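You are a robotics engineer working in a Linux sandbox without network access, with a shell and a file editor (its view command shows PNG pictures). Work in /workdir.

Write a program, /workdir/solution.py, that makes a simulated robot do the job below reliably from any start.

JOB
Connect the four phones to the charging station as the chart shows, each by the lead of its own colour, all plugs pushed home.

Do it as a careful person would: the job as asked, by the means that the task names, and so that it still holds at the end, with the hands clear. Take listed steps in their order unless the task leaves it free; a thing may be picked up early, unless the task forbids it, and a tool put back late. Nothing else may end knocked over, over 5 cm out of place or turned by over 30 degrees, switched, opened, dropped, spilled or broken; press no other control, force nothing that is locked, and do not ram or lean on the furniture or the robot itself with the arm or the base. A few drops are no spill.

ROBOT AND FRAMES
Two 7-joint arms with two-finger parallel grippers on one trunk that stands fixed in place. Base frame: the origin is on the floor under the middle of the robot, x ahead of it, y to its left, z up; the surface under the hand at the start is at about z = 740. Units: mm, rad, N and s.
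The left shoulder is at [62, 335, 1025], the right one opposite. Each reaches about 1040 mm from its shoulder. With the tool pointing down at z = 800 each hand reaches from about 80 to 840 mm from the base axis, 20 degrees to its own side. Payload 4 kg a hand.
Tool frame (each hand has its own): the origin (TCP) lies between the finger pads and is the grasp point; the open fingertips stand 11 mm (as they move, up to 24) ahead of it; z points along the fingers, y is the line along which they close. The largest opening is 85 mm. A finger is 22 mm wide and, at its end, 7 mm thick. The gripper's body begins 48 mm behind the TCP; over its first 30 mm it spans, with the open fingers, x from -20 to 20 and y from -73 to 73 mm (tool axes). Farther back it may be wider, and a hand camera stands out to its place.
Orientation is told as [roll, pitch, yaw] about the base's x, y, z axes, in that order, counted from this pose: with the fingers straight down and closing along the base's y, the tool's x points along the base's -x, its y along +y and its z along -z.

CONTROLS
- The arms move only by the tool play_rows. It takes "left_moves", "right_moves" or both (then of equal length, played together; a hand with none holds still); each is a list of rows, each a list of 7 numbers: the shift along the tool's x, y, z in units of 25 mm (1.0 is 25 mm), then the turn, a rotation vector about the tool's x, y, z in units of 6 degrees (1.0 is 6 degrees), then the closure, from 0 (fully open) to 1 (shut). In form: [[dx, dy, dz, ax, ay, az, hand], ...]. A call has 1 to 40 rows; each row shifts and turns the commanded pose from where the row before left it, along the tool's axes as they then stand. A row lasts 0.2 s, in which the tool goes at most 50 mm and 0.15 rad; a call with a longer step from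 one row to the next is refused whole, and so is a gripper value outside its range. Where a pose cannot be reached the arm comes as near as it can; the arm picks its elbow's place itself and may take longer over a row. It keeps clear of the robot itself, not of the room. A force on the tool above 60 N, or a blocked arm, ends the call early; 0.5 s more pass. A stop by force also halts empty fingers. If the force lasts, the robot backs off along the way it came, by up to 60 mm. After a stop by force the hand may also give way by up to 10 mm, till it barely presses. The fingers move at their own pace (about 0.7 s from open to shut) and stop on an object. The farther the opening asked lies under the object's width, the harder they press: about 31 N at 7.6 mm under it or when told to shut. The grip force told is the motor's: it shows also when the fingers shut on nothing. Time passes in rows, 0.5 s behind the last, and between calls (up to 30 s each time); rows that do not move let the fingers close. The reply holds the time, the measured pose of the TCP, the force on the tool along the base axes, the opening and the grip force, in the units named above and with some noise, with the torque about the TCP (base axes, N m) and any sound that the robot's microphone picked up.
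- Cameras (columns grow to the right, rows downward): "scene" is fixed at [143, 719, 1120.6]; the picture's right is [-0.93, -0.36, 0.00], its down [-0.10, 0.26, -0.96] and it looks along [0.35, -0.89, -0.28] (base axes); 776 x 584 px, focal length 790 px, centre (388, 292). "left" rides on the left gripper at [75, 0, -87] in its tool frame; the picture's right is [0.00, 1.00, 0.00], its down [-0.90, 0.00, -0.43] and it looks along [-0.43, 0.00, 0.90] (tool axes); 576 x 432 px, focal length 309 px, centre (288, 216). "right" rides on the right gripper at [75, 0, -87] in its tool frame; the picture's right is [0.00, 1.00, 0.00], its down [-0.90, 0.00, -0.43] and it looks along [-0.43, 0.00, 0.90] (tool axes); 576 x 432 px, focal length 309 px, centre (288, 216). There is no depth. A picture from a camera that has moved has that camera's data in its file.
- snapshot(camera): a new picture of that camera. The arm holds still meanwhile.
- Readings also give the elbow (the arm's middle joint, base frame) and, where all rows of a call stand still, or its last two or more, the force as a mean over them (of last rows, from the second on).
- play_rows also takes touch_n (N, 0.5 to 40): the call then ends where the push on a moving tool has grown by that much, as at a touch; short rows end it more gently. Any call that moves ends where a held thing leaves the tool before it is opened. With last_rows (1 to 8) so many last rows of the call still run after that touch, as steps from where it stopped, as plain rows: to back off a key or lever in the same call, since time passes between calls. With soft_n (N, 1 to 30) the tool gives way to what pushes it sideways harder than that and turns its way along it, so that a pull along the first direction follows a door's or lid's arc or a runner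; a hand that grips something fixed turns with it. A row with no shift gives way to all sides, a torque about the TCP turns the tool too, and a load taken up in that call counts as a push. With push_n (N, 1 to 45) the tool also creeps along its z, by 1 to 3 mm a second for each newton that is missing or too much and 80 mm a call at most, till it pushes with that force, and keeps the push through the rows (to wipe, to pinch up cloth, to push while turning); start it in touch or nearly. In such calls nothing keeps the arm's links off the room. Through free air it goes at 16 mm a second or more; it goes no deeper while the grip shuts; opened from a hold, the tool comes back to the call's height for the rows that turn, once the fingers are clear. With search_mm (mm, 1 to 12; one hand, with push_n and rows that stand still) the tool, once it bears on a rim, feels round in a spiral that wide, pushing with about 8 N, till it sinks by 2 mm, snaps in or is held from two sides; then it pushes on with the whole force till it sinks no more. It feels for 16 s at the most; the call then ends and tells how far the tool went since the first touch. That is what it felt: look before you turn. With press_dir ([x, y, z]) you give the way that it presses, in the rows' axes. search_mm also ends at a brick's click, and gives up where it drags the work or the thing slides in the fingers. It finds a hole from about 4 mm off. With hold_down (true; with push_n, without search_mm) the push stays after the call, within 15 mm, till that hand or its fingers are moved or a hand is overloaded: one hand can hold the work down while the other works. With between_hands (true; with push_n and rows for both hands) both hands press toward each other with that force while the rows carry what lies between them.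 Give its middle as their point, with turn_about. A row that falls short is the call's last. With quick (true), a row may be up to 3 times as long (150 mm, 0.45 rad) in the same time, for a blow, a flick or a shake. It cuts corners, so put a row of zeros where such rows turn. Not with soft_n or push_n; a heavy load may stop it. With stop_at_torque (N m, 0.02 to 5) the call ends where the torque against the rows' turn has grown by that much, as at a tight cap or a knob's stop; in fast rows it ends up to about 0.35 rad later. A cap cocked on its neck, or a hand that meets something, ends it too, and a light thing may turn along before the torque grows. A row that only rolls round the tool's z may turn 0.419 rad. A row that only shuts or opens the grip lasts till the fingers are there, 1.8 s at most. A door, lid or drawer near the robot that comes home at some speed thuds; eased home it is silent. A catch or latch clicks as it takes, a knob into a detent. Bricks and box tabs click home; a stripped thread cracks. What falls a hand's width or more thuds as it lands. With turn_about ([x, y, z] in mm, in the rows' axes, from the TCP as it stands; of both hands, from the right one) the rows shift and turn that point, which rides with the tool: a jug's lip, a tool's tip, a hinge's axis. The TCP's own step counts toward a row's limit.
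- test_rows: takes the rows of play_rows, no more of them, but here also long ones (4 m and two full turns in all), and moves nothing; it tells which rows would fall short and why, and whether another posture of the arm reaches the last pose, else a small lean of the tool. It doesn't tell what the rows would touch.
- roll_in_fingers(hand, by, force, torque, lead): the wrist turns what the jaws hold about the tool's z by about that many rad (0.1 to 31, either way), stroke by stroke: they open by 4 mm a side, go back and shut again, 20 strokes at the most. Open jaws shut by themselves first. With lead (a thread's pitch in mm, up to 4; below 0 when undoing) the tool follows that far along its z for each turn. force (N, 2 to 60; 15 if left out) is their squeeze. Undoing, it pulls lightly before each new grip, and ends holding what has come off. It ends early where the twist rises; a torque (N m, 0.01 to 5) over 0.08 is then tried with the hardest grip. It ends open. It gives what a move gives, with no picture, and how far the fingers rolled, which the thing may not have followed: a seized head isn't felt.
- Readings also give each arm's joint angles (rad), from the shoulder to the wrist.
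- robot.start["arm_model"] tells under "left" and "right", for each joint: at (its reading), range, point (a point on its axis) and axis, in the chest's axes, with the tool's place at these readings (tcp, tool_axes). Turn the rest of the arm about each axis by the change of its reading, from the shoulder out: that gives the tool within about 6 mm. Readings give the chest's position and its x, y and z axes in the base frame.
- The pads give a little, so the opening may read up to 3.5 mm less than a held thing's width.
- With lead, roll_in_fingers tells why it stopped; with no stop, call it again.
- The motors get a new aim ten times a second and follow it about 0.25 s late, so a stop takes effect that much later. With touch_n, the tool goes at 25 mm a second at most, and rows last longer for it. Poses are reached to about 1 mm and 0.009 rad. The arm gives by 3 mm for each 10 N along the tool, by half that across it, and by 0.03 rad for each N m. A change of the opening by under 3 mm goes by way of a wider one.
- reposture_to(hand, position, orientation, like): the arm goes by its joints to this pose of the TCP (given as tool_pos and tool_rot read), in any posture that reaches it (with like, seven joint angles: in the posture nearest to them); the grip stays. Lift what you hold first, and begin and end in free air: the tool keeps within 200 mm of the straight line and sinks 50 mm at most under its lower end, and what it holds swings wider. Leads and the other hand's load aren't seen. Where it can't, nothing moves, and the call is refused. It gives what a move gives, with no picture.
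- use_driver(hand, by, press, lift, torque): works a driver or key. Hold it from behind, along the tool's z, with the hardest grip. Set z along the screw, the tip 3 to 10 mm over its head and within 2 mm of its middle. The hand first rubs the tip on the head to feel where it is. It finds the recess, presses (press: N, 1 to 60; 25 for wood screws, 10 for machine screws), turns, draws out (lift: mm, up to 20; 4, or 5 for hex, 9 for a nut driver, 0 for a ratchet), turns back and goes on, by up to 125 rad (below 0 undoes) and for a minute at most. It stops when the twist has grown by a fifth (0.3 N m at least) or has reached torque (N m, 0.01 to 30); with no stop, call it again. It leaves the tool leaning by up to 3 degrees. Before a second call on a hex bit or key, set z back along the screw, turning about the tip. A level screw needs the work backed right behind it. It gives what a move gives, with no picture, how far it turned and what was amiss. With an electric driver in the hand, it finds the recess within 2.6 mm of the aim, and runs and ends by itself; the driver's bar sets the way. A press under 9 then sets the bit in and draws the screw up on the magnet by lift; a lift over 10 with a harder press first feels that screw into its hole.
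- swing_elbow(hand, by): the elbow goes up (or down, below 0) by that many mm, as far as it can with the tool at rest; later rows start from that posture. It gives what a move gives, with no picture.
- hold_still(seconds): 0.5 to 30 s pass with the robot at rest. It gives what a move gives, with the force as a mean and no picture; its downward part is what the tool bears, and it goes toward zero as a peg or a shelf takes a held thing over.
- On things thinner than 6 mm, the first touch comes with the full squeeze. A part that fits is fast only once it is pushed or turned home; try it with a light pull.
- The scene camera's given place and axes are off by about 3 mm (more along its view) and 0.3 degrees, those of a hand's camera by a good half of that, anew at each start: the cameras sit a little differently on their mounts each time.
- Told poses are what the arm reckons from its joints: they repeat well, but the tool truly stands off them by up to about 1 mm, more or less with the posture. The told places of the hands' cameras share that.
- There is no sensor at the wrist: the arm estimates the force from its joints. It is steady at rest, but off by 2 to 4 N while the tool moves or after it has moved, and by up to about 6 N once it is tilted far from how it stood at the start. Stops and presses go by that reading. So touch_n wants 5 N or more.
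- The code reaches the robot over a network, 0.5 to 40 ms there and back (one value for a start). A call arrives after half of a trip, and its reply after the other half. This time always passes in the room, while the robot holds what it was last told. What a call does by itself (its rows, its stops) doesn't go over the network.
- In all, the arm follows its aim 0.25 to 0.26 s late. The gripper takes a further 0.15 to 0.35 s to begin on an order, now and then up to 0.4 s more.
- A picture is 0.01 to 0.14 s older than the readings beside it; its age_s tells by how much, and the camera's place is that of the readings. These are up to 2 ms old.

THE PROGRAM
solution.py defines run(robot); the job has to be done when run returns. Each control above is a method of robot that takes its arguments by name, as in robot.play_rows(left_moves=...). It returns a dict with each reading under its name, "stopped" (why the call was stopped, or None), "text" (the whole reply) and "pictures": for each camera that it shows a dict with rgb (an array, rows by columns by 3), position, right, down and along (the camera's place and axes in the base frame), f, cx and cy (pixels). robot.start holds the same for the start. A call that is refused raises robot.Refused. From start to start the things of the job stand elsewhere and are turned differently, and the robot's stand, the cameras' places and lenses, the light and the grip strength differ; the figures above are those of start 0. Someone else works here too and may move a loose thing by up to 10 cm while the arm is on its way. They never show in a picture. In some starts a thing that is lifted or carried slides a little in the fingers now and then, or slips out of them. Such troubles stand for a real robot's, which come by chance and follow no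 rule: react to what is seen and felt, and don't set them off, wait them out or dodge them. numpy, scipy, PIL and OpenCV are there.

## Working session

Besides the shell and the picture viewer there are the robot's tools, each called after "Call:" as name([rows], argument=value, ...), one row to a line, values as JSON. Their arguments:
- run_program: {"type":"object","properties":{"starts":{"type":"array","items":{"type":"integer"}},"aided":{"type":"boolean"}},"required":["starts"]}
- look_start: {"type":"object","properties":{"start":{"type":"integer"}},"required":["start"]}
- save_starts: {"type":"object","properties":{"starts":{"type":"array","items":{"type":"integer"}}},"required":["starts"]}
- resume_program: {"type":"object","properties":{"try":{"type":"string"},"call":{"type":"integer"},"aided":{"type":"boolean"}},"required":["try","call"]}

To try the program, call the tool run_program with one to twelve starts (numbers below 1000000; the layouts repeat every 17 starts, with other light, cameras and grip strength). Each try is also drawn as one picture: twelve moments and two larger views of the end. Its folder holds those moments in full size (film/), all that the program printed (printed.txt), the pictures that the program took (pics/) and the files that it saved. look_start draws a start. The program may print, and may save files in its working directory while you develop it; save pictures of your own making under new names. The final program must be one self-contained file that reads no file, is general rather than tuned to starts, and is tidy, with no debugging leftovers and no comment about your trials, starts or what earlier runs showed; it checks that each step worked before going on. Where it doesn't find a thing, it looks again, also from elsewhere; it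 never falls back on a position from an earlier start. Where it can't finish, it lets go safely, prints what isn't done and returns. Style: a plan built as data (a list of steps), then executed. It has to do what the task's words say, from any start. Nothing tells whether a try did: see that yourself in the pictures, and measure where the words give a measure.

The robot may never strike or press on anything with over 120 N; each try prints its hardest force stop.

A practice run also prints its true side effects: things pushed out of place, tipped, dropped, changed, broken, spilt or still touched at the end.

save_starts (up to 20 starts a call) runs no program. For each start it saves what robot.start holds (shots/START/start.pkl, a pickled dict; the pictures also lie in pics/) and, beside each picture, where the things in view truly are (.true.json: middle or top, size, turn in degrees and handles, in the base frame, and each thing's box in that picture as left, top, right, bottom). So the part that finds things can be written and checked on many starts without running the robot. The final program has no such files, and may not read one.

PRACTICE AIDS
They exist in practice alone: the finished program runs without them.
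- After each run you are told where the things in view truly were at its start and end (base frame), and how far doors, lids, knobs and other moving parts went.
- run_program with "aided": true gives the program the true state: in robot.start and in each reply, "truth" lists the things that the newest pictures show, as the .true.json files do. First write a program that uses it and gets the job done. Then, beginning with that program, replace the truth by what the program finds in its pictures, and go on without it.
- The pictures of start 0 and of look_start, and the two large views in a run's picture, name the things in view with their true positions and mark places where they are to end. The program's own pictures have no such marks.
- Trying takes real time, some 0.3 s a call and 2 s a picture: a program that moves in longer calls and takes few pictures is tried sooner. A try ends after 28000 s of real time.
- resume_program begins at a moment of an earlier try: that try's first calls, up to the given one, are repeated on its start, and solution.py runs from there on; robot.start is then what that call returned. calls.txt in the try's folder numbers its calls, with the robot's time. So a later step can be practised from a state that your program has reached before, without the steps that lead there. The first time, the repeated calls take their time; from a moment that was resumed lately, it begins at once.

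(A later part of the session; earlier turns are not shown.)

```bash
cd /workdir && cat src/p4*.py src/p5*.py
```

```text
# ---------------------------------------------------------------- station, phones and chart

def outline(length, width, count):
    """Points along the sides of a centred rectangle, and their outward normals."""
    points, normals = [], []
    for s in (1, -1):
        for t in np.linspace(-0.38, 0.38, count):
            points += [(t * length, s * width / 2), (s * length / 2, t * width)]
            normals += [(0, s), (s, 0)]
    return np.array(points), np.array(normals, float)


def level(points, z):
    return np.concatenate([points, np.full(points.shape[:-1] + (1,), z)], axis=-1)


def find_phone(view, colour):
    """The spot of the socket of the phone whose case is a ring of this colour, or None."""
    ring, normals = outline(PHONE_SIZE[0] - 3, PHONE_SIZE[1] - 3, 14)
    own = np.clip(view.strength_of(colour) * 1.6, 0, 1)
    dark = (view.grey < 0.7 * view.mat.mean()).astype(np.float32)
    spots = view.position[:2] + grid(np.arange(-150, 550, 2), span(500, 2))
    flat_own, flat_dark = (view.sample(image, level(spots, PHONE_TOP)) for image in (own, dark))
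    flat_own = cv2.dilate(flat_own, np.ones((3, 3)))
    screen = cv2.blur(flat_dark, (15, 45))
    best, guess = 0.0, None
    for yaw in span(0.7, 0.05):
        kernel = np.zeros((81, 81), np.float32)
        cells = np.rint(ring @ turn(yaw)[:2, :2].T / 2 + 40).astype(int)
        kernel[cells[:, 0], cells[:, 1]] = 1 / len(ring)
        match = cv2.filter2D(flat_own, -1, kernel) * (0.7 + 0.3 * screen)
        if match.max() > best:
            best, guess = match.max(), np.r_[spots.reshape(-1, 2)[match.argmax()], yaw]
    if best < 0.55:
        return None
    smooth = cv2.GaussianBlur(own, (0, 0), 1.0)

    def inner_edge(pose):
        case, glass = ((ring + inset * normals) @ turn(pose[2])[:2, :2].T + pose[:2] for inset in (-0.5, -4.5))
        return np.mean(view.sample(smooth, level(case, PHONE_TOP)) - view.sample(smooth, level(glass, PHONE_TOP)))

    pose, _ = maximise(inner_edge, guess, [2, 2, 0.03])
    return pose[:2] - heading(pose[2]) * PHONE_SIZE[0] / 2


def rim_score(view, kind, centres, yaw=0.0):
    """How well a thin light rim of an empty socket shows round each of the centres."""
    points, normals = outline(*SHAPES[kind].rim, 7)
    pale = np.log(view.rgb.min(axis=2) + 20)
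    inner, rim, outer = (
        view.sample(pale, centres[..., None, :] + (points + reach * normals) @ turn(yaw)[:, 1:].T)
        for reach in (-1.3, 0.0, 1.3))
    return np.tanh(2 * np.minimum(rim - inner, 2 * (rim - outer))).mean(axis=-1)


def find_socket(view, kind, near):
    """The place of the empty socket near where it is expected, or None. A phone may have slid."""
    places = near + grid(span(7.5, 0.3) - 1.5, span(4.5, 0.3), [0]).reshape(-1, 3)
    scores = rim_score(view, kind, places)
    return places[scores.argmax()] if scores.max() > 0.3 else None


def port_offsets():
    """The ports' places along the station's front, from the left."""
    return PORT_PITCH * ((PORT_COUNT - 1) / 2 - np.arange(PORT_COUNT))


def find_station(view):
    """The origin and yaw of the station's frame from a view of its row of ports, or None."""
    def score(spots, yaw=0.0, scale=1.0):
        ports = grid([0], scale * port_offsets(), [SHAPES["wide"].socket_z]).reshape(-1, 3)
        return rim_score(view, "wide", level(spots, 0)[..., None, :] + ports @ turn(yaw).T, yaw)

    spots = grid(span(14, 0.5), span(12, 0.5)).reshape(-1, 2)
    guesses = spots[np.argsort(score(spots).mean(axis=1))[-6:]]
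    fits = [maximise(lambda p: score(p[:2], *p[2:]).mean(), [*guess, 0, 1], [0.5, 0.5, 0.01, 0.01])
            for guess in guesses]
    (*spot, yaw, scale), _ = max(fits, key=lambda fit: fit[1])
    return (np.r_[spot, 0], yaw) if score(np.array(spot), yaw, scale).min() > 0.15 else None


def glyph(image):
    """The last light character in a dark image, at a set size, or None."""
    image = (image - image.min()) / (np.percentile(image, 98) - image.min() + 1e-6)
    light = image > 0.55
    runs, count = ndimage.label(light.sum(axis=0) > 1)
    if not count:
        return None
    columns = np.flatnonzero(runs == count)
    rows = np.flatnonzero(light[:, columns].any(axis=1))
    cut = image[rows[0]:rows[-1] + 1, columns[0]:columns[-1] + 1]
    cut = cv2.GaussianBlur(cv2.resize(cut, (16, 28)), (0, 0), 1.2)
    return (cut - cut.mean()) / (np.linalg.norm(cut - cut.mean()) + 1e-6)


def port_numerals(view):
    """The numeral over each of the station's ports."""
    patch = grid([0], -span(9, 0.25), SHAPES["wide"].socket_z + 16.3 - span(8.8, 0.25))[0]
    return [glyph(view.sample(view.grey, patch + [0, offset, 0]).T) for offset in port_offsets()]


def chart_labels(view):
    """For each dark label on the chart: the colour of the line that leads to it, and its numeral."""
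    grey, label = view.grey[::-1, ::-1].copy(), view.label[::-1, ::-1].astype(np.float32)
    dark = (grey < 0.5 * cv2.dilate(cv2.blur(grey, (3, 3)), np.ones((31, 31)))) & (label < 0)
    dark = cv2.morphologyEx(ndimage.binary_fill_holes(dark).astype(np.uint8), cv2.MORPH_OPEN, np.ones((11, 11)))
    for contour in cv2.findContours(dark, cv2.RETR_EXTERNAL, cv2.CHAIN_APPROX_NONE)[0]:
        points = contour[:, 0].astype(np.float32)
        corners = points[[(points @ way).argmax() for way in ((-1, -1), (1, -1), (1, 1), (-1, 1))]]
        width, height = np.linalg.norm(corners[1] - corners[0]), np.linalg.norm(corners[2] - corners[1])
        if height < 14 or not 1.8 < width / height < 4.2 or cv2.contourArea(contour) < 0.85 * width * height:
            continue
        upright = cv2.getPerspectiveTransform(corners, np.float32([(60, 0), (260, 0), (260, 72), (60, 72)]))
        line = cv2.warpPerspective(label, upright, (260, 72), flags=cv2.INTER_NEAREST, borderValue=-1)[22:50, :50]
        shares = [np.mean(line == index) for index in range(len(COLOURS))]
        text = cv2.warpPerspective(grey, upright, (260, 72))[4:-4, 66:-6]
        ground, letters = np.percentile(text[12:-12, 20:-20], [15, 85])
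        numeral = glyph(text)
        if max(shares) > 0.1 and letters > 2 * ground + 20 and numeral is not None:
            yield COLOURS[int(np.argmax(shares))], numeral


def read_chart(view, numerals):
    """Colour -> index of the port, for the rows of the chart that can be read beyond doubt."""
    chart = {}
    for colour, numeral in chart_labels(view):
        likeness = np.array([np.sum(numeral * other) for other in numerals])
        second, best = np.sort(likeness)[-2:]
        if best > 0.7 and best > second + 0.1:
            chart[colour] = int(likeness.argmax())
    return chart


# ---------------------------------------------------------------- seeing the leads

MAP_CORNER, MAP_SIZE = np.array([-380.0, -450.0]), (500, 900)
Fit = namedtuple("Fit", "pose filled gain")
Cover = namedtuple("Cover", "upper lower index certainty", defaults=[1.0])


@dataclass
class Plug:
    colour: str
    kind: str
    centre: np.ndarray          # of the coloured body
    yaw: float                  # the way the metal tip points
    plugged: bool = False
    hidden: bool = False        # known only as the end of its cable

    @property
    def shape(self):
        return SHAPES[self.kind]

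    def spot(self, along, across=0.0):
        return self.centre[:2] + turn(self.yaw)[:2, :2] @ (along, across)

    @property
    def tail(self):
        return self.spot(-self.shape.body / 2)

    @property
    def points(self):
        """Spots that cover the plug."""
        shape = self.shape
        along = np.linspace(-shape.body / 2, shape.body / 2 + shape.metal - 2, 6)
        local = grid(along, span(shape.width / 2 - CABLE_RADIUS, 5)).reshape(-1, 2)
        return self.centre[:2] + local @ turn(self.yaw)[:2, :2].T

    def __str__(self):
        return f"the {self.kind} {self.colour} plug"


@dataclass(eq=False)
class Lead:
    plugs: dict                 # by kind
    course: np.ndarray          # of the cable, from the wide plug to the slim one

    def course_from(self, kind):
        return self.course if kind == "wide" else self.course[::-1]

    @cached_property
    def loose(self):
        return [plug for plug in self.plugs.values() if not plug.plugged]

    @property
    def colour(self):
        return self.plugs["wide"].colour

    @property
    def free(self):
        return len(self.loose) == 2

    @cached_property
    def ends(self):
        """The spot amid its loose plugs."""
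        return np.mean([plug.tail for plug in self.loose], axis=0)

    @cached_property
    def points(self):
        return np.vstack([self.course, *(plug.points for plug in self.plugs.values())])


@cache
def are_close(lead, other):
    return cKDTree(lead.points).query(other.points)[0].min() < 12


def colour_clouds(views):
    """For each colour, the points in space where it shows: each pixel at the height that fits the other views."""
    heights = np.arange(CABLE_RADIUS, 72, 3)
    doubt = np.interp(heights, [0, 6, 15, 72], [0, 0.06, 0.5, 0.75])
    points, labels = [], []
    for view in views:
        pixels = np.argwhere(view.label >= 0)[:, ::-1]
        own = view.label[view.label >= 0]
        ray = np.stack([view.at_height(pixels, z) for z in heights])
        votes = np.maximum(sum(other.shows(ray, own) for other in views if other is not view), 0)
        points.append(ray[(votes - doubt[:, None]).argmax(axis=0), np.arange(len(own))])
        labels.append(own)
    points, labels = np.concatenate(points), np.concatenate(labels)
    cells = points[:, :2] - MAP_CORNER
    on_phones = (points[:, 0] > -2) & (np.abs(points[:, 1]) < BENCH_HALF_WIDTH)
    keep = np.all((cells >= 0) & (cells < np.array(MAP_SIZE) - 1), axis=1) & ~on_phones
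    return {colour: without_specks(points[keep & (labels == index)]) for index, colour in enumerate(COLOURS)}


def from_above(cloud):
    """A map of millimetre cells, 1 where the cloud has points."""
    image = np.zeros(MAP_SIZE[::-1], np.float32)
    cells = np.rint(cloud[:, :2] - MAP_CORNER).astype(int)
    image[cells[:, 1], cells[:, 0]] = 1
    return cv2.morphologyEx(image, cv2.MORPH_CLOSE, np.ones((3, 3)))


def without_specks(cloud):
    """The cloud without lone patches that are too small to be part of a lead or a phone."""
    patches = cv2.dilate(from_above(cloud), np.ones((21, 21))).astype(np.uint8)
    _, numbers, boxes, _ = cv2.connectedComponentsWithStats(patches)
    large = boxes[:, [cv2.CC_STAT_WIDTH, cv2.CC_STAT_HEIGHT]].max(axis=1) > 75
    cells = np.rint(cloud[:, :2] - MAP_CORNER).astype(int)
    return cloud[large[numbers[cells[:, 1], cells[:, 0]]]]


def phone_slide(cloud, socket):
    """How far the phone with this socket has been drawn out of its holder."""
    image, half = cv2.dilate(from_above(cloud), np.ones((7, 3))), PHONE_SIZE[1] / 2 - 1.5
    for slide in range(100, 5, -1):
        parts = [grid([1 - slide], span(half - 5, 1)), grid(np.arange(2 - slide, -3), [-half, half])]
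        if all(lookup(image, part + socket[:2] - MAP_CORNER).mean() > 0.85 for part in parts):
            return slide
    return 0


def is_seen(views, plug):
    """Whether the views show the plug's colour where its body should be."""
    points = plug.centre + grid(span(8, 4), span(3, 3), [0]).reshape(-1, 3)
    votes = np.array([view.shows(points, COLOURS.index(plug.colour)) for view in views])
    return np.sum(votes > 0) > 2 * np.sum(votes < 0)


def find_plug(cloud, colour, kind, other=None):
    """The best match in the cloud for a plug's body with its cable leaving it, away from the other plug."""
    length, width = SHAPES[kind].body / 2, SHAPES[kind].width / 2
    parts = [(grid(span(length - 1, 3), span(width - 0.5, 2.5)), 1.0),
             (grid(span(length, 3), [-width - 4, width + 4]), -0.5),
             (grid([length + 4, length + 7], span(width, 2.5)), -0.25),
             (grid(span(6, 2) - length - 10, [0]), 0.3),
             (grid(span(4, 4) - length - 9, [-6.5, 6.5]), -0.15)]
    stencil = np.concatenate([part.reshape(-1, 2) for part, _ in parts])
    weights = np.concatenate([np.full(part.size // 2, 2 * weight / part.size) for part, weight in parts])
    image = from_above(cloud)
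    cells = 2.0 * np.argwhere(cv2.blur(image, (9, 9))[::2, ::2] > 0.68)[:, ::-1]
    if other:
        cells = cells[np.linalg.norm(cells + MAP_CORNER - other.centre[:2], axis=1) > (28 if other.plugged else 12)]
    if not len(cells):
        return None
    yaws = np.linspace(-np.pi, np.pi, 60, endpoint=False)
    scores = np.array([lookup(image, cells[:, None] + stencil @ turn(yaw)[:2, :2].T) @ weights for yaw in yaws])
    best_yaw, best_cell = np.unravel_index(scores.argmax(), scores.shape)
    if scores.max() < 0.7:
        return None
    spot = cells[best_cell] + MAP_CORNER
    top = np.median(cloud[np.linalg.norm(cloud[:, :2] - spot, axis=1) < 7, 2])
    return Plug(colour, kind, np.r_[spot, max(top, SHAPES[kind].height / 2)], yaws[best_yaw])


def fit_body(views, plug, freedom):
    """The centre, yaw and pitch at which the plug's body best fills its colour in the views.

    freedom tells how far each of the five may stray. Also gives the share that is filled.
    """
    index, shape = COLOURS.index(plug.colour), plug.shape
    box, size = grid(*[[-0.5, 0.5]] * 3).reshape(-1, 3), np.array([shape.body, shape.width, shape.height])
    corners = np.vstack([box * (size - [0, 3, 0]), box * (size - [0, 0, 3])])   # its long edges are rounded
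    patches = []
    for view in views:
        reach = int(22 * view.focal / np.linalg.norm(plug.centre - view.position))
        pixels = (np.rint(view.project(plug.centre)) + grid(*[span(reach, 1)] * 2)).reshape(-1, 2)
        own = np.clip(view.strength[index] / 0.85, 0, 1) - 0.5
        patches.append((view, pixels, lookup(own * np.isin(view.label, (-1, index)), pixels)))

    def overlaps(pose):
        for view, pixels, own in patches:
            hull = cv2.convexHull(view.project(pose[:3] + corners @ turn(*pose[3:]).T).astype(np.float32))[:, 0]
            normals = heading(bearing(np.roll(hull, -1, axis=0) - hull) - np.pi / 2)
            outside = (normals @ pixels.T - np.sum(normals * hull, axis=1, keepdims=True)).max(axis=0)
            inside = 0.5 - 0.5 * np.tanh(outside)
            yield inside @ own, inside.sum()

    start, freedom = np.r_[plug.centre, plug.yaw, 0.0], np.asarray(freedom, float)
    free = np.diag(freedom)[freedom > 0]
    change, total = maximise(lambda c: sum(gain for gain, _ in overlaps(start + c @ free)) - c @ c,
                         np.zeros(len(free)), np.full(len(free), 0.4))
    pose = start + change @ free
    return Fit(pose, min(0.5 + gain / area for gain, area in overlaps(pose)), total)


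def trace_cable(cloud, start, end=None):
    """The smoothest line of the cable's length along its colour from a plug, to the other if it is known."""
    stride, bends = 6.0, np.array([0.0, 0.08, -0.08, 0.2, -0.2, 0.4, -0.4, 0.7, -0.7])
    gap = cv2.distanceTransform(1 - from_above(cloud).astype(np.uint8), cv2.DIST_L2, 3)
    miss = cv2.GaussianBlur(np.minimum(gap, 5) + (gap > 0), (0, 0), 1.2)
    paths, yaws, costs = start.tail[None, None], np.array([start.yaw + np.pi]), np.zeros(1)
    best, course = np.inf, None
    for count in range(1, int(1.1 * CABLE_LENGTH / stride)):
        yaws = (yaws[:, None] + bends).ravel()
        heads = np.repeat(paths[:, -1], len(bends), axis=0) + stride * heading(yaws)
        costs = (costs[:, None] + 8 * bends ** 2).ravel() + lookup(miss, heads - MAP_CORNER, 6.0)
        left = np.linalg.norm(heads - (end.tail if end else heads), axis=1)
        order = np.argsort(costs + np.maximum(left + count * stride - 1.1 * CABLE_LENGTH, 0))
        _, first = np.unique(np.rint(np.c_[heads / 3, wrap(yaws) / 0.25][order]) @ (1e6, 1e3, 1), return_index=True)
        keep = order[np.sort(first)[:500]]
        paths = np.concatenate([paths[keep // len(bends)], heads[keep, None]], axis=1)
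        yaws, costs = yaws[keep], costs[keep]
        misfit = abs(count * stride - CABLE_LENGTH)
        total = costs + (2 * left[keep] + 10 * np.abs(wrap(yaws - end.yaw)) + 0.3 * misfit if end else 9 * misfit)
        if total.min() < best:
            best, course = total.min(), paths[total.argmin()]
    return resampled(np.vstack([course[:-1], end.tail]) if end else course, CABLE_POINTS)


def wideness(views, plug):
    """How much better a wide plug than a slim one fits the clearest view of this plug."""
    if plug.hidden:
        return 0.0
    points = level(plug.points[:15], plug.centre[2])
    view = max(views, key=lambda view: view.shows(points, COLOURS.index(plug.colour)).mean()
               - np.linalg.norm(view.position - plug.centre) / 400)
    start = replace(plug, centre=plug.centre * [1, 1, 0] + [0, 0, max(plug.centre[2] - 3, 3.5)])
    wide, slim = (fit_body([view], replace(start, kind=kind), [5, 5, 0, 0.3, 0]) for kind in SHAPES)
    return (wide.gain - slim.gain) / max(wide.gain, slim.gain, 1.0)


def find_lead(views, cloud, colour, seated_plugs):
    """The lead of this colour, given those of its plugs that are in their sockets, or None."""
    plugs = list(seated_plugs) or [find_plug(cloud, colour, "wide") or find_plug(cloud, colour, "slim")]
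    if not plugs[0]:
        return None
    if len(plugs) == 1:
        kind = OTHER_END[plugs[0].kind]
        other = find_plug(cloud, colour, kind, plugs[0])
        if not other:
            course = trace_cable(cloud, plugs[0])
            yaw = bearing(course[-1] - course[-3])
            other = Plug(colour, kind, np.r_[course[-1] + 12 * heading(yaw), 4.0], yaw, hidden=True)
        plugs.append(other)
    if not seated_plugs:
        left = max(plugs, key=lambda plug: plug.centre[1])
        plugs.sort(key=lambda plug: wideness(views, plug) + 0.15 * (plug is left), reverse=True)
        plugs = [replace(plug, kind=kind) for plug, kind in zip(plugs, SHAPES)]
    plugs = {plug.kind: plug for plug in plugs}
    return Lead(plugs, trace_cable(cloud, plugs["wide"], plugs["slim"]))


def crossings(first, second):
    """Where two courses cross: the index along the first and the index along the second."""
    def cross(a, b):
        return a[..., 0] * b[..., 1] - a[..., 1] * b[..., 0]

    along_first, along_second = np.diff(first, axis=0)[:, None], np.diff(second, axis=0)[None]
    apart = second[None, :-1] - first[:-1, None]
    area = cross(along_first, along_second) + 1e-9
    s, t = cross(apart, along_second) / area, cross(apart, along_first) / area
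    return np.argwhere((s >= 0) & (s < 1) & (t >= 0) & (t < 1))


def wholeness(views, cloud, colour, piece):
    """High for a piece of cable that shows unbroken, as the upper one at a crossing does."""
    middle = piece.mean(axis=0)
    height = np.median(cloud[np.argsort(np.linalg.norm(cloud[:, :2] - middle, axis=1))[:60], 2])
    view = min(views, key=lambda view: np.linalg.norm(view.position[:2] - middle))
    across = heading(bearing(piece[-1] - piece[0]) + np.pi / 2) * span(3.5, 0.5)[:, None, None]
    strip, own = resampled(piece, 25) + across, view.strength_of(colour)
    return min(max(view.sample(own, level(strip, z)).max(axis=0).min() for z in (3.0, height)), 0.7)


def find_covers(views, clouds, leads):
    """Each place where one cable lies across another; the index is along the lower one's course."""
    covers = []
    for a, b in itertools.combinations(leads, 2):
        for i, j in crossings(leads[a].course, leads[b].course) if leads[a].free or leads[b].free else []:
            of_a, of_b = (wholeness(views, clouds[c], c, leads[c].course[max(k - 1, 0):k + 3])
                          for c, k in ((a, i), (b, j)))
            covers.append(Cover(a, b, j, of_a - of_b) if of_a > of_b else Cover(b, a, i, of_b - of_a))
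    return covers
```

```bash
cd /workdir && cat src/p6*.py src/p7*.py
```

```text
# ---------------------------------------------------------------- planning

Step = namedtuple("Step", "action colour kind spot", defaults=[None] * 3)
Layout = namedtuple("Layout", "leads covers")
Choice = namedtuple("Choice", "cost steps lead")
Pinch = namedtuple("Pinch", "spot yaw length space")

LANES = np.arange(-250.0, 280.0, 22.0)      # across the mat, where a lead can be laid
LANDING = -90.0                 # how far from the station its plugs then lie
LOOP_DEPTH = 170.0              # a connected lead's loop reaches this far from the station
SPREAD = (30.0, 235.0)          # a lead lies still with its wide plug so far left of its slim one
LEAST_ROOM = 0.5                # beside each finger, to take hold of something


def seated(colour, kind, socket):
    """The plug as it sits when it is home in its socket."""
    return Plug(colour, kind, socket - [SHAPES[kind].body / 2, 0, 0], 0.0, plugged=True)


def lying(colour, kind, spot, yaw=0.0):
    return Plug(colour, kind, np.r_[spot, SHAPES[kind].height / 2], yaw)


def u_shaped(*plugs):
    """The lead whose cable runs in one smooth bend between two plugs."""
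    plugs = {plug.kind: plug for plug in plugs}
    wide, slim, t = plugs["wide"], plugs["slim"], np.linspace(0, 1, 40)[:, None]
    chord = wide.tail + (slim.tail - wide.tail) * t ** 2 * (3 - 2 * t)
    bulge = -t * (1 - t) * ((1 - t) * heading(wide.yaw) + t * heading(slim.yaw))
    curve = min((chord + size * bulge for size in range(400, 780, 20)),
                key=lambda line: abs(run_along(line)[-1] - CABLE_LENGTH))
    return Lead(plugs, resampled(curve, CABLE_POINTS))


@cache
def laid_in(lane, colour):
    """The lead as it comes to lie in a lane."""
    return u_shaped(*(lying(colour, kind, [LANDING, lane + 37 * side], -0.2 * side)
                      for kind, side in SIDE_OF.items()))


def other_leads(leads, colour):
    """Spots that cover all leads but one."""
    return np.vstack([FAR_AWAY, *(lead.points for name, lead in leads.items() if name != colour)])


def obstacles(leads, plug):
    """Spots of all that is not this plug or the stretch of cable next to it."""
    own = leads[plug.colour]
    return np.vstack([own.course_from(plug.kind)[20:], own.plugs[OTHER_END[plug.kind]].points,
                      other_leads(leads, plug.colour)])


def room(spot, yaw, width, things):
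    """How far the fingers can open from a thing of this width without meeting other things."""
    forward, sideways = heading(yaw), heading(yaw + np.pi / 2)
    fingers = FINGER_HALF_WIDTH * np.abs(forward) + (width / 2 + 13) * np.abs(sideways)
    knuckles = 18 * np.abs(forward) + 50 * np.abs(sideways)
    x, y = spot[0], abs(spot[1])
    if (x + fingers[0] > -3 and y - fingers[1] < BENCH_HALF_WIDTH
            or x + knuckles[0] > 4 and y - knuckles[1] < STATION_HALF_WIDTH
            or x + knuckles[0] > -45 and y + knuckles[1] > MAT_HALF_WIDTH and spot[1] < 0):
        return -np.inf
    level_with = np.abs((things - spot) @ forward) < FINGER_HALF_WIDTH + CABLE_RADIUS + 1.5
    beside = np.abs((things[level_with] - spot) @ sideways).min(initial=np.inf)
    return min(beside - CABLE_RADIUS - width / 2 - FINGER_THICKNESS, 20.0)


def room_round(plug, things):
    return room(plug.spot(-GRIP_BACK), plug.yaw, plug.shape.width, things)


def crowding(spot, things):
    """0 if the strip is clear on which a hanging plug is laid down to a spot, up to 3 if not."""
    along, across = (things - spot[:2]).T
    gap = np.hypot(np.maximum(np.abs(along) - 20, 0), across).min()
    return 3 * max(1 - gap / 45, 0) ** 2


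def covered_at(layout, colour, kind="wide"):
    """Where other leads lie across a cable: indices along its course from one of its plugs."""
    marks = [cover.index for cover in layout.covers if cover.lower == colour]
    return sorted(index if kind == "wide" else CABLE_POINTS - 1 - index for index in marks)


def lying_on(layout, colours):
    """The unconnected leads that lie on any of these, directly or not."""
    found = set()
    for _ in layout.leads:
        found |= {cover.upper for cover in layout.covers
                  if cover.lower in found | set(colours) and layout.leads[cover.upper].free}
    return found


def on_top(layout, lead):
    """The layout after a lead has been lifted off the others and laid down anew."""
    covers = [cover for cover in layout.covers if lead.colour not in (cover.upper, cover.lower)]
    covers += [Cover(lead.colour, name, CABLE_POINTS // 2) for name, other in layout.leads.items()
               if name != lead.colour and lead.free and are_close(lead, other)]
    return Layout({**layout.leads, lead.colour: lead}, covers)


def best_pinch(layout, colour, kind, wanted, leeway):
    """The roomiest place to pinch a cable, near an index along its course from one of its plugs."""
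    course, things = layout.leads[colour].course_from(kind), other_leads(layout.leads, colour)

    def pinch_at(index):
        spot, yaw = course[index], bearing(course[index - 2] - course[index + 2])
        rest = course[np.abs(np.arange(CABLE_POINTS) - index) > 8]
        space = room(spot, yaw, 2 * CABLE_RADIUS, np.vstack([rest, things]))
        length = CABLE_LENGTH * index / (CABLE_POINTS - 1) + 20
        return Pinch(spot, yaw, length, min(space, spot[0] + MAT_DEPTH))

    pinches = {index: pinch_at(index) for index in range(max(wanted - leeway, 3), wanted + leeway + 1)}
    ease = {index: min(pinch.space, 6) + 5 * min(pinch.space - 2, 0) - 0.7 * abs(index - wanted)
            for index, pinch in pinches.items()}
    return pinches[max(ease, key=ease.get)]


def middle_pinch(layout, colour):
    return best_pinch(layout, colour, "wide", CABLE_POINTS // 2, 5)


def end_pinch(layout, colour, kind):
    """Where to pinch a cable to lift one plug: behind what lies across it close to the plug."""
    close = [index for index in covered_at(layout, colour, kind) if index < 14]
    return best_pinch(layout, colour, kind, 5 + max([2, *close]), 15)


def resting_places(layout, plug):
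    """Each way in which the plug can lie beside the other end of its lead, with the room round it."""
    other = layout.leads[plug.colour].plugs[OTHER_END[plug.kind]]
    things = other_leads(layout.leads, plug.colour)
    for x, apart in itertools.product(np.arange(-150, -40, 15), np.arange(45, 200, 10)):
        y = np.clip(other.centre[1] + SIDE_OF[plug.kind] * apart, LANES[0] - 30, LANES[-1] + 30)
        moved = lying(plug.colour, plug.kind, [x, y])
        yield moved, room_round(moved, things)


def free_spot(layout, plug, near):
    """Where to set a plug down: with room round it and, as far as that allows, near a spot."""
    def cost(place):
        moved, space = place
        return np.linalg.norm(moved.centre - near) - 12 * min(space, 12)

    return min(resting_places(layout, plug), key=cost)[0].centre[:2]


class Planner:
    """Orders the moves so that leads are taken from the top and no loop covers a loose lead."""

    def __init__(self, sockets, arms, handicaps):
        self.sockets, self.arms, self.handicaps = sockets, arms, handicaps
        self.connected = {colour: u_shaped(*(seated(colour, kind, sockets[colour, kind]) for kind in SHAPES))
                          for colour in COLOURS}
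        self.seen = {}

    def plan(self, layout):
        """The cheapest list of steps that connects all leads; begun leads are finished first."""
        self.seen = layout.leads
        free = [colour for colour, lead in layout.leads.items() if lead.free]
        begun = [colour for colour, lead in layout.leads.items() if len(lead.loose) == 1]
        orders = itertools.product(itertools.permutations(begun), itertools.permutations(free))
        best = cheapest(self.plan_for(layout, first + then) for first, then in orders)
        dbg("   cost", best.cost, [cover[:3] for cover in layout.covers])
        if not best.steps or best.steps[0].action != "move_lead":
            return best.steps
        unweaving = cheapest(choice for colour in free for choice in self.ways_to_unweave(layout, colour))
        if unweaving.cost < BARRED:
            return unweaving.steps + best.steps
        _, colour, _, spot = best.steps[0]
        if self.pinching(layout, colour)(spot) >= BARRED:
            nearing = cheapest(self.ways_to_bring_near(layout, colour, spot))
            if nearing.cost < BARRED:
                return nearing.steps + best.steps
        return best.steps

    def plan_for(self, layout, order):
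        cost, steps = 0.0, []
        while order:
            blocking = self.in_the_way(layout, order) if len(steps) < 18 else []
            if blocking:
                colour = min(blocking, key=lambda name: len(lying_on(layout, [name])))
                choice = cheapest(self.ways_aside(layout, colour, order, blocking))
            else:
                choice, order = cheapest(self.ways_in(layout, order[0])), order[1:]
            cost, steps, layout = cost + choice.cost, steps + choice.steps, on_top(layout, choice.lead)
        return Choice(cost, steps, None)

    def in_loop(self, lead, colour, margin):
        """Whether a lead lies where the loop of that colour will."""
        first, second = (self.sockets[colour, kind][1] for kind in SHAPES)
        size = np.array([LOOP_DEPTH, abs(first - second) / 2]) + margin
        return np.sum(((lead.points - [0, (first + second) / 2]) / size) ** 4, axis=1).min() < 1

    def in_the_way(self, layout, order):
        """The leads that have to be laid aside before the first of the order is connected."""
        first, later = order[0], [name for name in order[1:] if layout.leads[name].free]
        inside = [name for name in later if self.in_loop(layout.leads[name], first, 10)]
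        blocking = lying_on(layout, [first, *inside]).union(inside)
        return [name for name in order if name in blocking]

    def reaching(self, *spots, reach=UPRIGHT_REACH):
        """The cost of one hand having to get to all of these spots."""
        return min(arm.strain(*spots, reach=reach) for arm in self.arms)

    def handicap(self, lead, kind):
        """What failures have added to the cost of taking a lead as it lies now."""
        return self.handicaps[lead.colour, kind] if lead is self.seen[lead.colour] else 0.0

    def taking(self, layout, plug, goal):
        """The cost of taking hold of a plug and carrying it to a spot."""
        space = room_round(plug, obstacles(layout.leads, plug))
        cost = BARRED if space < LEAST_ROOM or plug.hidden else max(1 - space / 10, 0)
        return 1 + cost + self.handicap(layout.leads[plug.colour], plug.kind) + self.reaching(plug.centre, goal)

    def pinching(self, layout, colour):
        """The cost of lifting a lead by its middle, as a function of the spot that it goes to."""
        lead, pinch = layout.leads[colour], middle_pinch(layout, colour)
        cost = 1 + BARRED * (pinch.space < LEAST_ROOM) + self.handicap(lead, None)
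        return lambda spot: cost + self.reaching(pinch.spot, (pinch.spot + lead.ends) / 2, spot, reach=LEANING_REACH)

    def ways_to_move_lead(self, layout, colour):
        pinching, things = self.pinching(layout, colour), other_leads(layout.leads, colour)
        for lane in LANES:
            spot, laid = np.array([LANDING, lane]), laid_in(lane, colour)
            by_plugs = 2.2 + self.handicaps[colour, "by plugs"] ** 3 + np.linalg.norm(spot - layout.leads[colour].ends) / 150
            cost = min(pinching(spot), by_plugs) + sum(crowding(plug.centre, things) for plug in laid.loose)
            yield Choice(cost + self.handicaps[colour, lane], [Step("move_lead", colour, None, spot)], laid)

    def ways_to_move_plug(self, layout, plug):
        other = layout.leads[plug.colour].plugs[OTHER_END[plug.kind]]
        for moved, space in resting_places(layout, plug):
            spot, way = moved.centre[:2], np.linalg.norm(moved.centre - plug.centre)
            if space > 2 and way > 25:
                cost = self.taking(layout, plug, spot) + way / 300 + 2 / space
                yield Choice(cost + self.handicaps[plug.colour, "by plugs"] ** 3,
                             [Step("move_plug", plug.colour, plug.kind, spot)], u_shaped(moved, other))

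    def ways_to_unweave(self, layout, colour):
        """Ways to take an end of a lead off another lead that also lies on it."""
        lead, woven = layout.leads[colour], lying_on(layout, [colour])
        courses = [layout.leads[name].course for name in woven - {colour}]

        def count(course):
            return np.array([len(crossings(course, other)) for other in courses])

        for plug in lead.loose if colour in woven else []:
            pinned = covered_at(layout, colour, plug.kind)[0]
            undone = count(lead.course_from(plug.kind)[:max(pinned - 1, 2)])
            for choice in self.ways_to_move_plug(layout, plug) if undone.any() else []:
                if np.array_equal(count(choice.lead.course), count(lead.course) - undone):
                    yield choice._replace(cost=choice.cost + pinned / 30)

    def ways_to_bring_near(self, layout, colour, spot):
        """Ways to move one plug so that the lead can then be lifted by its middle to a spot."""
        for plug in layout.leads[colour].loose:
            for choice in self.ways_to_move_plug(layout, plug):
                pinching = self.pinching(on_top(layout, choice.lead), colour)(spot)
                remoteness = np.linalg.norm(choice.lead.ends - spot) + 3 * max(-240 - choice.lead.course[:, 0].min(), 0)
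                yield choice._replace(cost=choice.cost + min(pinching, 3) + remoteness / 100)

    def ways_aside(self, layout, colour, order, blocking):
        sooner = order[:order.index(colour)]
        for cost, steps, laid in self.ways_to_move_lead(layout, colour):
            for name in sooner:
                cost += self.in_loop(laid, name, 22) * (BARRED if name == order[0] else 1.5)
            for name in order:
                if name != colour and are_close(laid, layout.leads[name]):
                    cost += BARRED if name in (order[0], *blocking) else 2.5 if name in sooner else 0.8
            yield Choice(cost, steps, laid)

    def ways_in(self, layout, colour):
        """Ways to connect a lead: as it lies, or after laying it or its loose end down anew."""
        lead, done = layout.leads[colour], self.connected[colour]
        yield from self.ways_straight_in(layout, lead)
        if lead.free:
            for cost, steps, laid in self.ways_to_move_lead(layout, colour):
                cost += 0.8 * sum(are_close(laid, other) for other in layout.leads.values()
                                  if other.free and other is not lead)
                for choice in self.ways_straight_in(on_top(layout, laid), laid):
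                    yield Choice(cost + choice.cost, steps + choice.steps, done)
            return
        kind, things = lead.loose[0].kind, other_leads(layout.leads, colour)
        for x, apart in itertools.product((-75.0, -100.0), np.arange(50, 170, 15)):
            spot = np.array([x, self.sockets[colour, OTHER_END[kind]][1] + SIDE_OF[kind] * apart])
            cost = 5 + crowding(spot, things) + self.reaching(lead.ends, spot) + abs(apart - 90) / 200
            if abs(spot[1]) < MAT_HALF_WIDTH - 25:
                yield Choice(cost, [Step("lift_end", colour, kind, spot), Step("plug_in", colour, kind)], done)

    def ways_straight_in(self, layout, lead):
        """Ways to plug a lead in as it lies, so that the end that waits is not dragged or twisted."""
        done = self.connected[lead.colour]
        for plugs in itertools.permutations(lead.loose):
            cost = 0.0
            if lead.free:
                spread = SIDE_OF[plugs[1].kind] * (plugs[1].tail[1] - done.plugs[plugs[0].kind].tail[1])
                if not SPREAD[0] < spread < SPREAD[1]:
                    continue
                cost = 0.8 * ((spread - 125) / 100) ** 4 + 4 * bool(covered_at(layout, lead.colour))
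            cost += sum(self.taking(layout, plug, done.plugs[plug.kind].tail) for plug in plugs)
            yield Choice(cost, [Step("plug_in", lead.colour, plug.kind) for plug in plugs], done)


def cheapest(choices):
    return min(choices, key=lambda choice: choice.cost, default=Choice(np.inf, [], None))


# ---------------------------------------------------------------- handling plugs and cables

PROBES = [(0, 0), (0, 1.8), (0, -1.8), (1.5, 0), (-1.5, 0), (0, 3.6)]   # sideways, upward


def body_ends(view, plug):
    """Where the top of the plug's body is seen to begin and end, counted from its centre."""
    shape, along = plug.shape, span(24, 0.2)
    lines = grid(along, [2.2 - shape.width / 2, shape.width / 2 - 2.2], [shape.height / 2])[:, :, 0]
    shown = view.sample(view.strength_of(plug.colour), plug.centre + lines @ turn(plug.yaw).T)
    rise = ndimage.gaussian_filter1d(shown.mean(axis=1), 2, order=1)
    rear = np.argmax(rise * (np.abs(along + shape.body / 2 + 3) < 8))
    front = np.argmax(-rise * (np.abs(along - shape.body / 2) < 8))
    return along[[rear, front]]


def is_home(view, plug):
    """Whether a view from straight above a socket shows the plug's body right up against it."""
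    shape, along = plug.shape, plug.shape.body / 2 + span(6, 0.2) - 2
    beside = np.outer([-1, 1], shape.width / 2 + np.array([4.5, 6, 7.5])).ravel()
    image, top = (view.strength_of(plug.colour), PHONE_TOP) if plug.kind == "slim" else (view.grey, STATION_TOP)
    shown = view.sample(image, level(plug.centre[:2] + grid(along, beside), top))
    face = along[ndimage.gaussian_filter1d(shown.mean(axis=1), 2, order=1).argmax()]
    gap = face - body_ends(view, plug)[0] - shape.body
    dbg("   home?", plug, round(face - shape.body / 2, 1), round(gap, 1))
    return is_seen([view], plug) and gap < 1.5


class Grip:
    """A plug between the fingers of an arm."""

    def __init__(self, arm, plug, yaw):
        """Close in on the plug with two looks, take hold of it and check the hold."""
        self.arm, shape = arm, plug.shape
        view = arm.look_down(plug.spot(-9), yaw)
        pose, filled, _ = fit_body([view], plug, [5, 5, 0, 0.2, 0])
        if filled < 0.6:
            raise Trouble(f"{plug} is not where it was")
        plug = replace(plug, centre=pose[:3], yaw=yaw + wrap(pose[3] - yaw))
        space = room_round(plug, view.spots_of_others(plug.colour, plug.centre[2])) + CABLE_RADIUS
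        if space < -FINGER_THICKNESS / 2 and not plug.plugged:
            raise Awkward(f"there is no room for the fingers beside {plug}")
        opening = shape.width + np.clip(space + 2, 4.5, 10)
        arm.travel(fingertips_at(plug.spot(-GRIP_BACK), plug.centre[2] + 36, plug.yaw), opening)
        pose, filled, _ = fit_body([view, arm.look()], plug, [4, 4, 0 if plug.plugged else 6, 0.1, 0])
        dbg("   fit", plug.centre, pose, filled, space)
        if filled < 0.6:
            raise Trouble(f"{plug} has moved")
        if pose[2] < shape.height / 2 + 3:
            pose[2] = shape.height / 2
        self.plug = plug = replace(plug, centre=pose[:3], yaw=pose[3])
        down = fingertips_at(plug.spot(-GRIP_BACK), plug.centre[2] - shape.height / 2 + 0.3, plug.yaw)
        if not (arm.settle(shifted(down, z=12)) and arm.go(down, step=4.0, pressing=True)):
            raise Awkward(f"the fingers did not get down to {plug}")
        arm.grip(0.0)
        self.height = arm.pose[2] - plug.centre[2]
        if not self.firm:
            dbg("   width", arm.width)
            arm.grip(opening)
            raise Awkward(f"the fingers did not close squarely on {plug}")

    @property
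    def firm(self):
        return abs(self.arm.width - self.plug.shape.width) < 0.8

    @property
    def held(self):
        """The plug where the hand now has it."""
        centre = self.arm.place_of([-GRIP_BACK, 0, self.height])
        return replace(self.plug, centre=centre, yaw=self.arm.pose[3])

    def pose_for(self, plug):
        """The pose of the hand that gives the held plug this place and yaw."""
        return pose_of(plug.centre, plug.yaw, point=[-GRIP_BACK, 0, self.height])

    def carry(self, pose):
        arrived = self.arm.go(raised(self.arm.aim), raised(pose), pose, step=18.0)
        if self.arm.width < self.plug.shape.height - 2:
            raise Trouble(f"{self.plug} slipped out of the fingers")
        return arrived

    def release(self):
        self.arm.grip(self.plug.shape.width + 8)
        self.arm.go(shifted(self.arm.aim, x=-3, z=45), step=15.0)

    def set_down(self, spot):
        down = shifted(self.pose_for(lying(self.plug.colour, self.plug.kind, spot)), z=0.5)
        if self.carry(shifted(down, z=12)):
            self.arm.go(down, step=5.0, pressing=True)
        self.release()

    def press(self, goal):
        """Push the plug forward to its goal, working it in if it sticks; True once it is in."""
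        arm, shape, pose = self.arm, goal.shape, self.pose_for(goal)
        for beyond, (sideways, upward) in zip((1.5, 4, 5, 5, 5), PROBES):
            arm.go(shifted(pose, shape.metal + beyond, sideways / 2, upward / 2), step=2.0, pressing=True)
            snapped, depth = "snap" in str(arm.reading.get("heard")), arm.pose[0] - pose[0] + shape.metal
            dbg("   press short", shape.metal - depth, snapped)
            if snapped or depth < 1.5:
                break
        arm.go(shifted(arm.aim, x=arm.pose[0] - arm.aim[0] + 0.5), step=4.0, pressing=True)
        if snapped or depth < 1.5:
            return snapped
        rear = self.held.centre[0] + body_ends(arm.look(), self.held)[0]
        dbg("   rear", rear - goal.tail[0])
        return rear > goal.tail[0] - shape.metal / 2

    def insert(self, socket):
        """Line the plug up with the socket by sight and push it home, feeling round if it misses."""
        arm, plug, shape = self.arm, self.plug, self.plug.shape
        stand_off = shape.metal + 14
        before = shifted(self.pose_for(seated(plug.colour, plug.kind, socket)), x=-stand_off)
        if not (arm.can_go(raised(arm.aim), raised(before), shifted(before, x=stand_off + 10)) and self.carry(before)):
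            return False
        for sideways, upward in PROBES:
            if not self.firm:
                break
            view = arm.look()
            slid = body_ends(view, self.held)[1] - shape.body / 2
            seen = find_socket(view, plug.kind, socket)
            farther, aside, _ = np.zeros(3) if seen is None else seen - socket
            dbg("   slide", slid, "socket", None if seen is None else (seen - socket)[:2])
            goal = seated(plug.colour, plug.kind, socket + [-slid, aside + sideways, upward])
            arm.settle(shifted(self.pose_for(goal), x=farther - shape.metal - 3))
            if self.press(goal):
                return True
            arm.go(shifted(self.pose_for(goal), x=-stand_off), step=5.0)
        return False


def pinch_cable(arm, colour, spot, yaw):
    """Look where exactly the cable runs at a spot, and shut the fingertips on it."""
    view, offsets = arm.look_down(spot, yaw), span(8, 0.25)
    patch = spot + grid(span(8, 1), offsets) @ turn(yaw)[:2, :2].T
    shown = view.sample(view.strength_of(colour), level(patch, CABLE_RADIUS))
    if np.mean(shown.max(axis=1) > 0.45) < 0.6:
        raise Trouble(f"the {colour} cable is not where it was")
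    offset = np.average(offsets, weights=shown.mean(axis=0) ** 2)
    down = arm.leaning_to(spot + offset * heading(yaw + np.pi / 2), 0.0, yaw)
    if not (arm.travel(shifted(down, z=30), opening=12.0) and arm.settle(shifted(down, z=12))
            and arm.go(down, step=4.0, pressing=True)):
        raise Awkward(f"the fingers did not get down to the {colour} cable")
    arm.grip(0.0)
    dbg("   pinch", spot, offset, arm.width)
    if not 1.0 < arm.width < 5.0:
        arm.grip(arm.width + 10)
        raise Awkward(f"the fingers missed the {colour} cable")


def carry_cable(arm, waypoints, step=8.0):
    """Take a pinched cable through waypoints: spot, height and yaw."""
    arm.go(*(arm.leaning_to(*waypoint) for waypoint in waypoints), step=step)
    if arm.width < 1.0:
        raise Trouble("a cable slipped out of the fingers")
```

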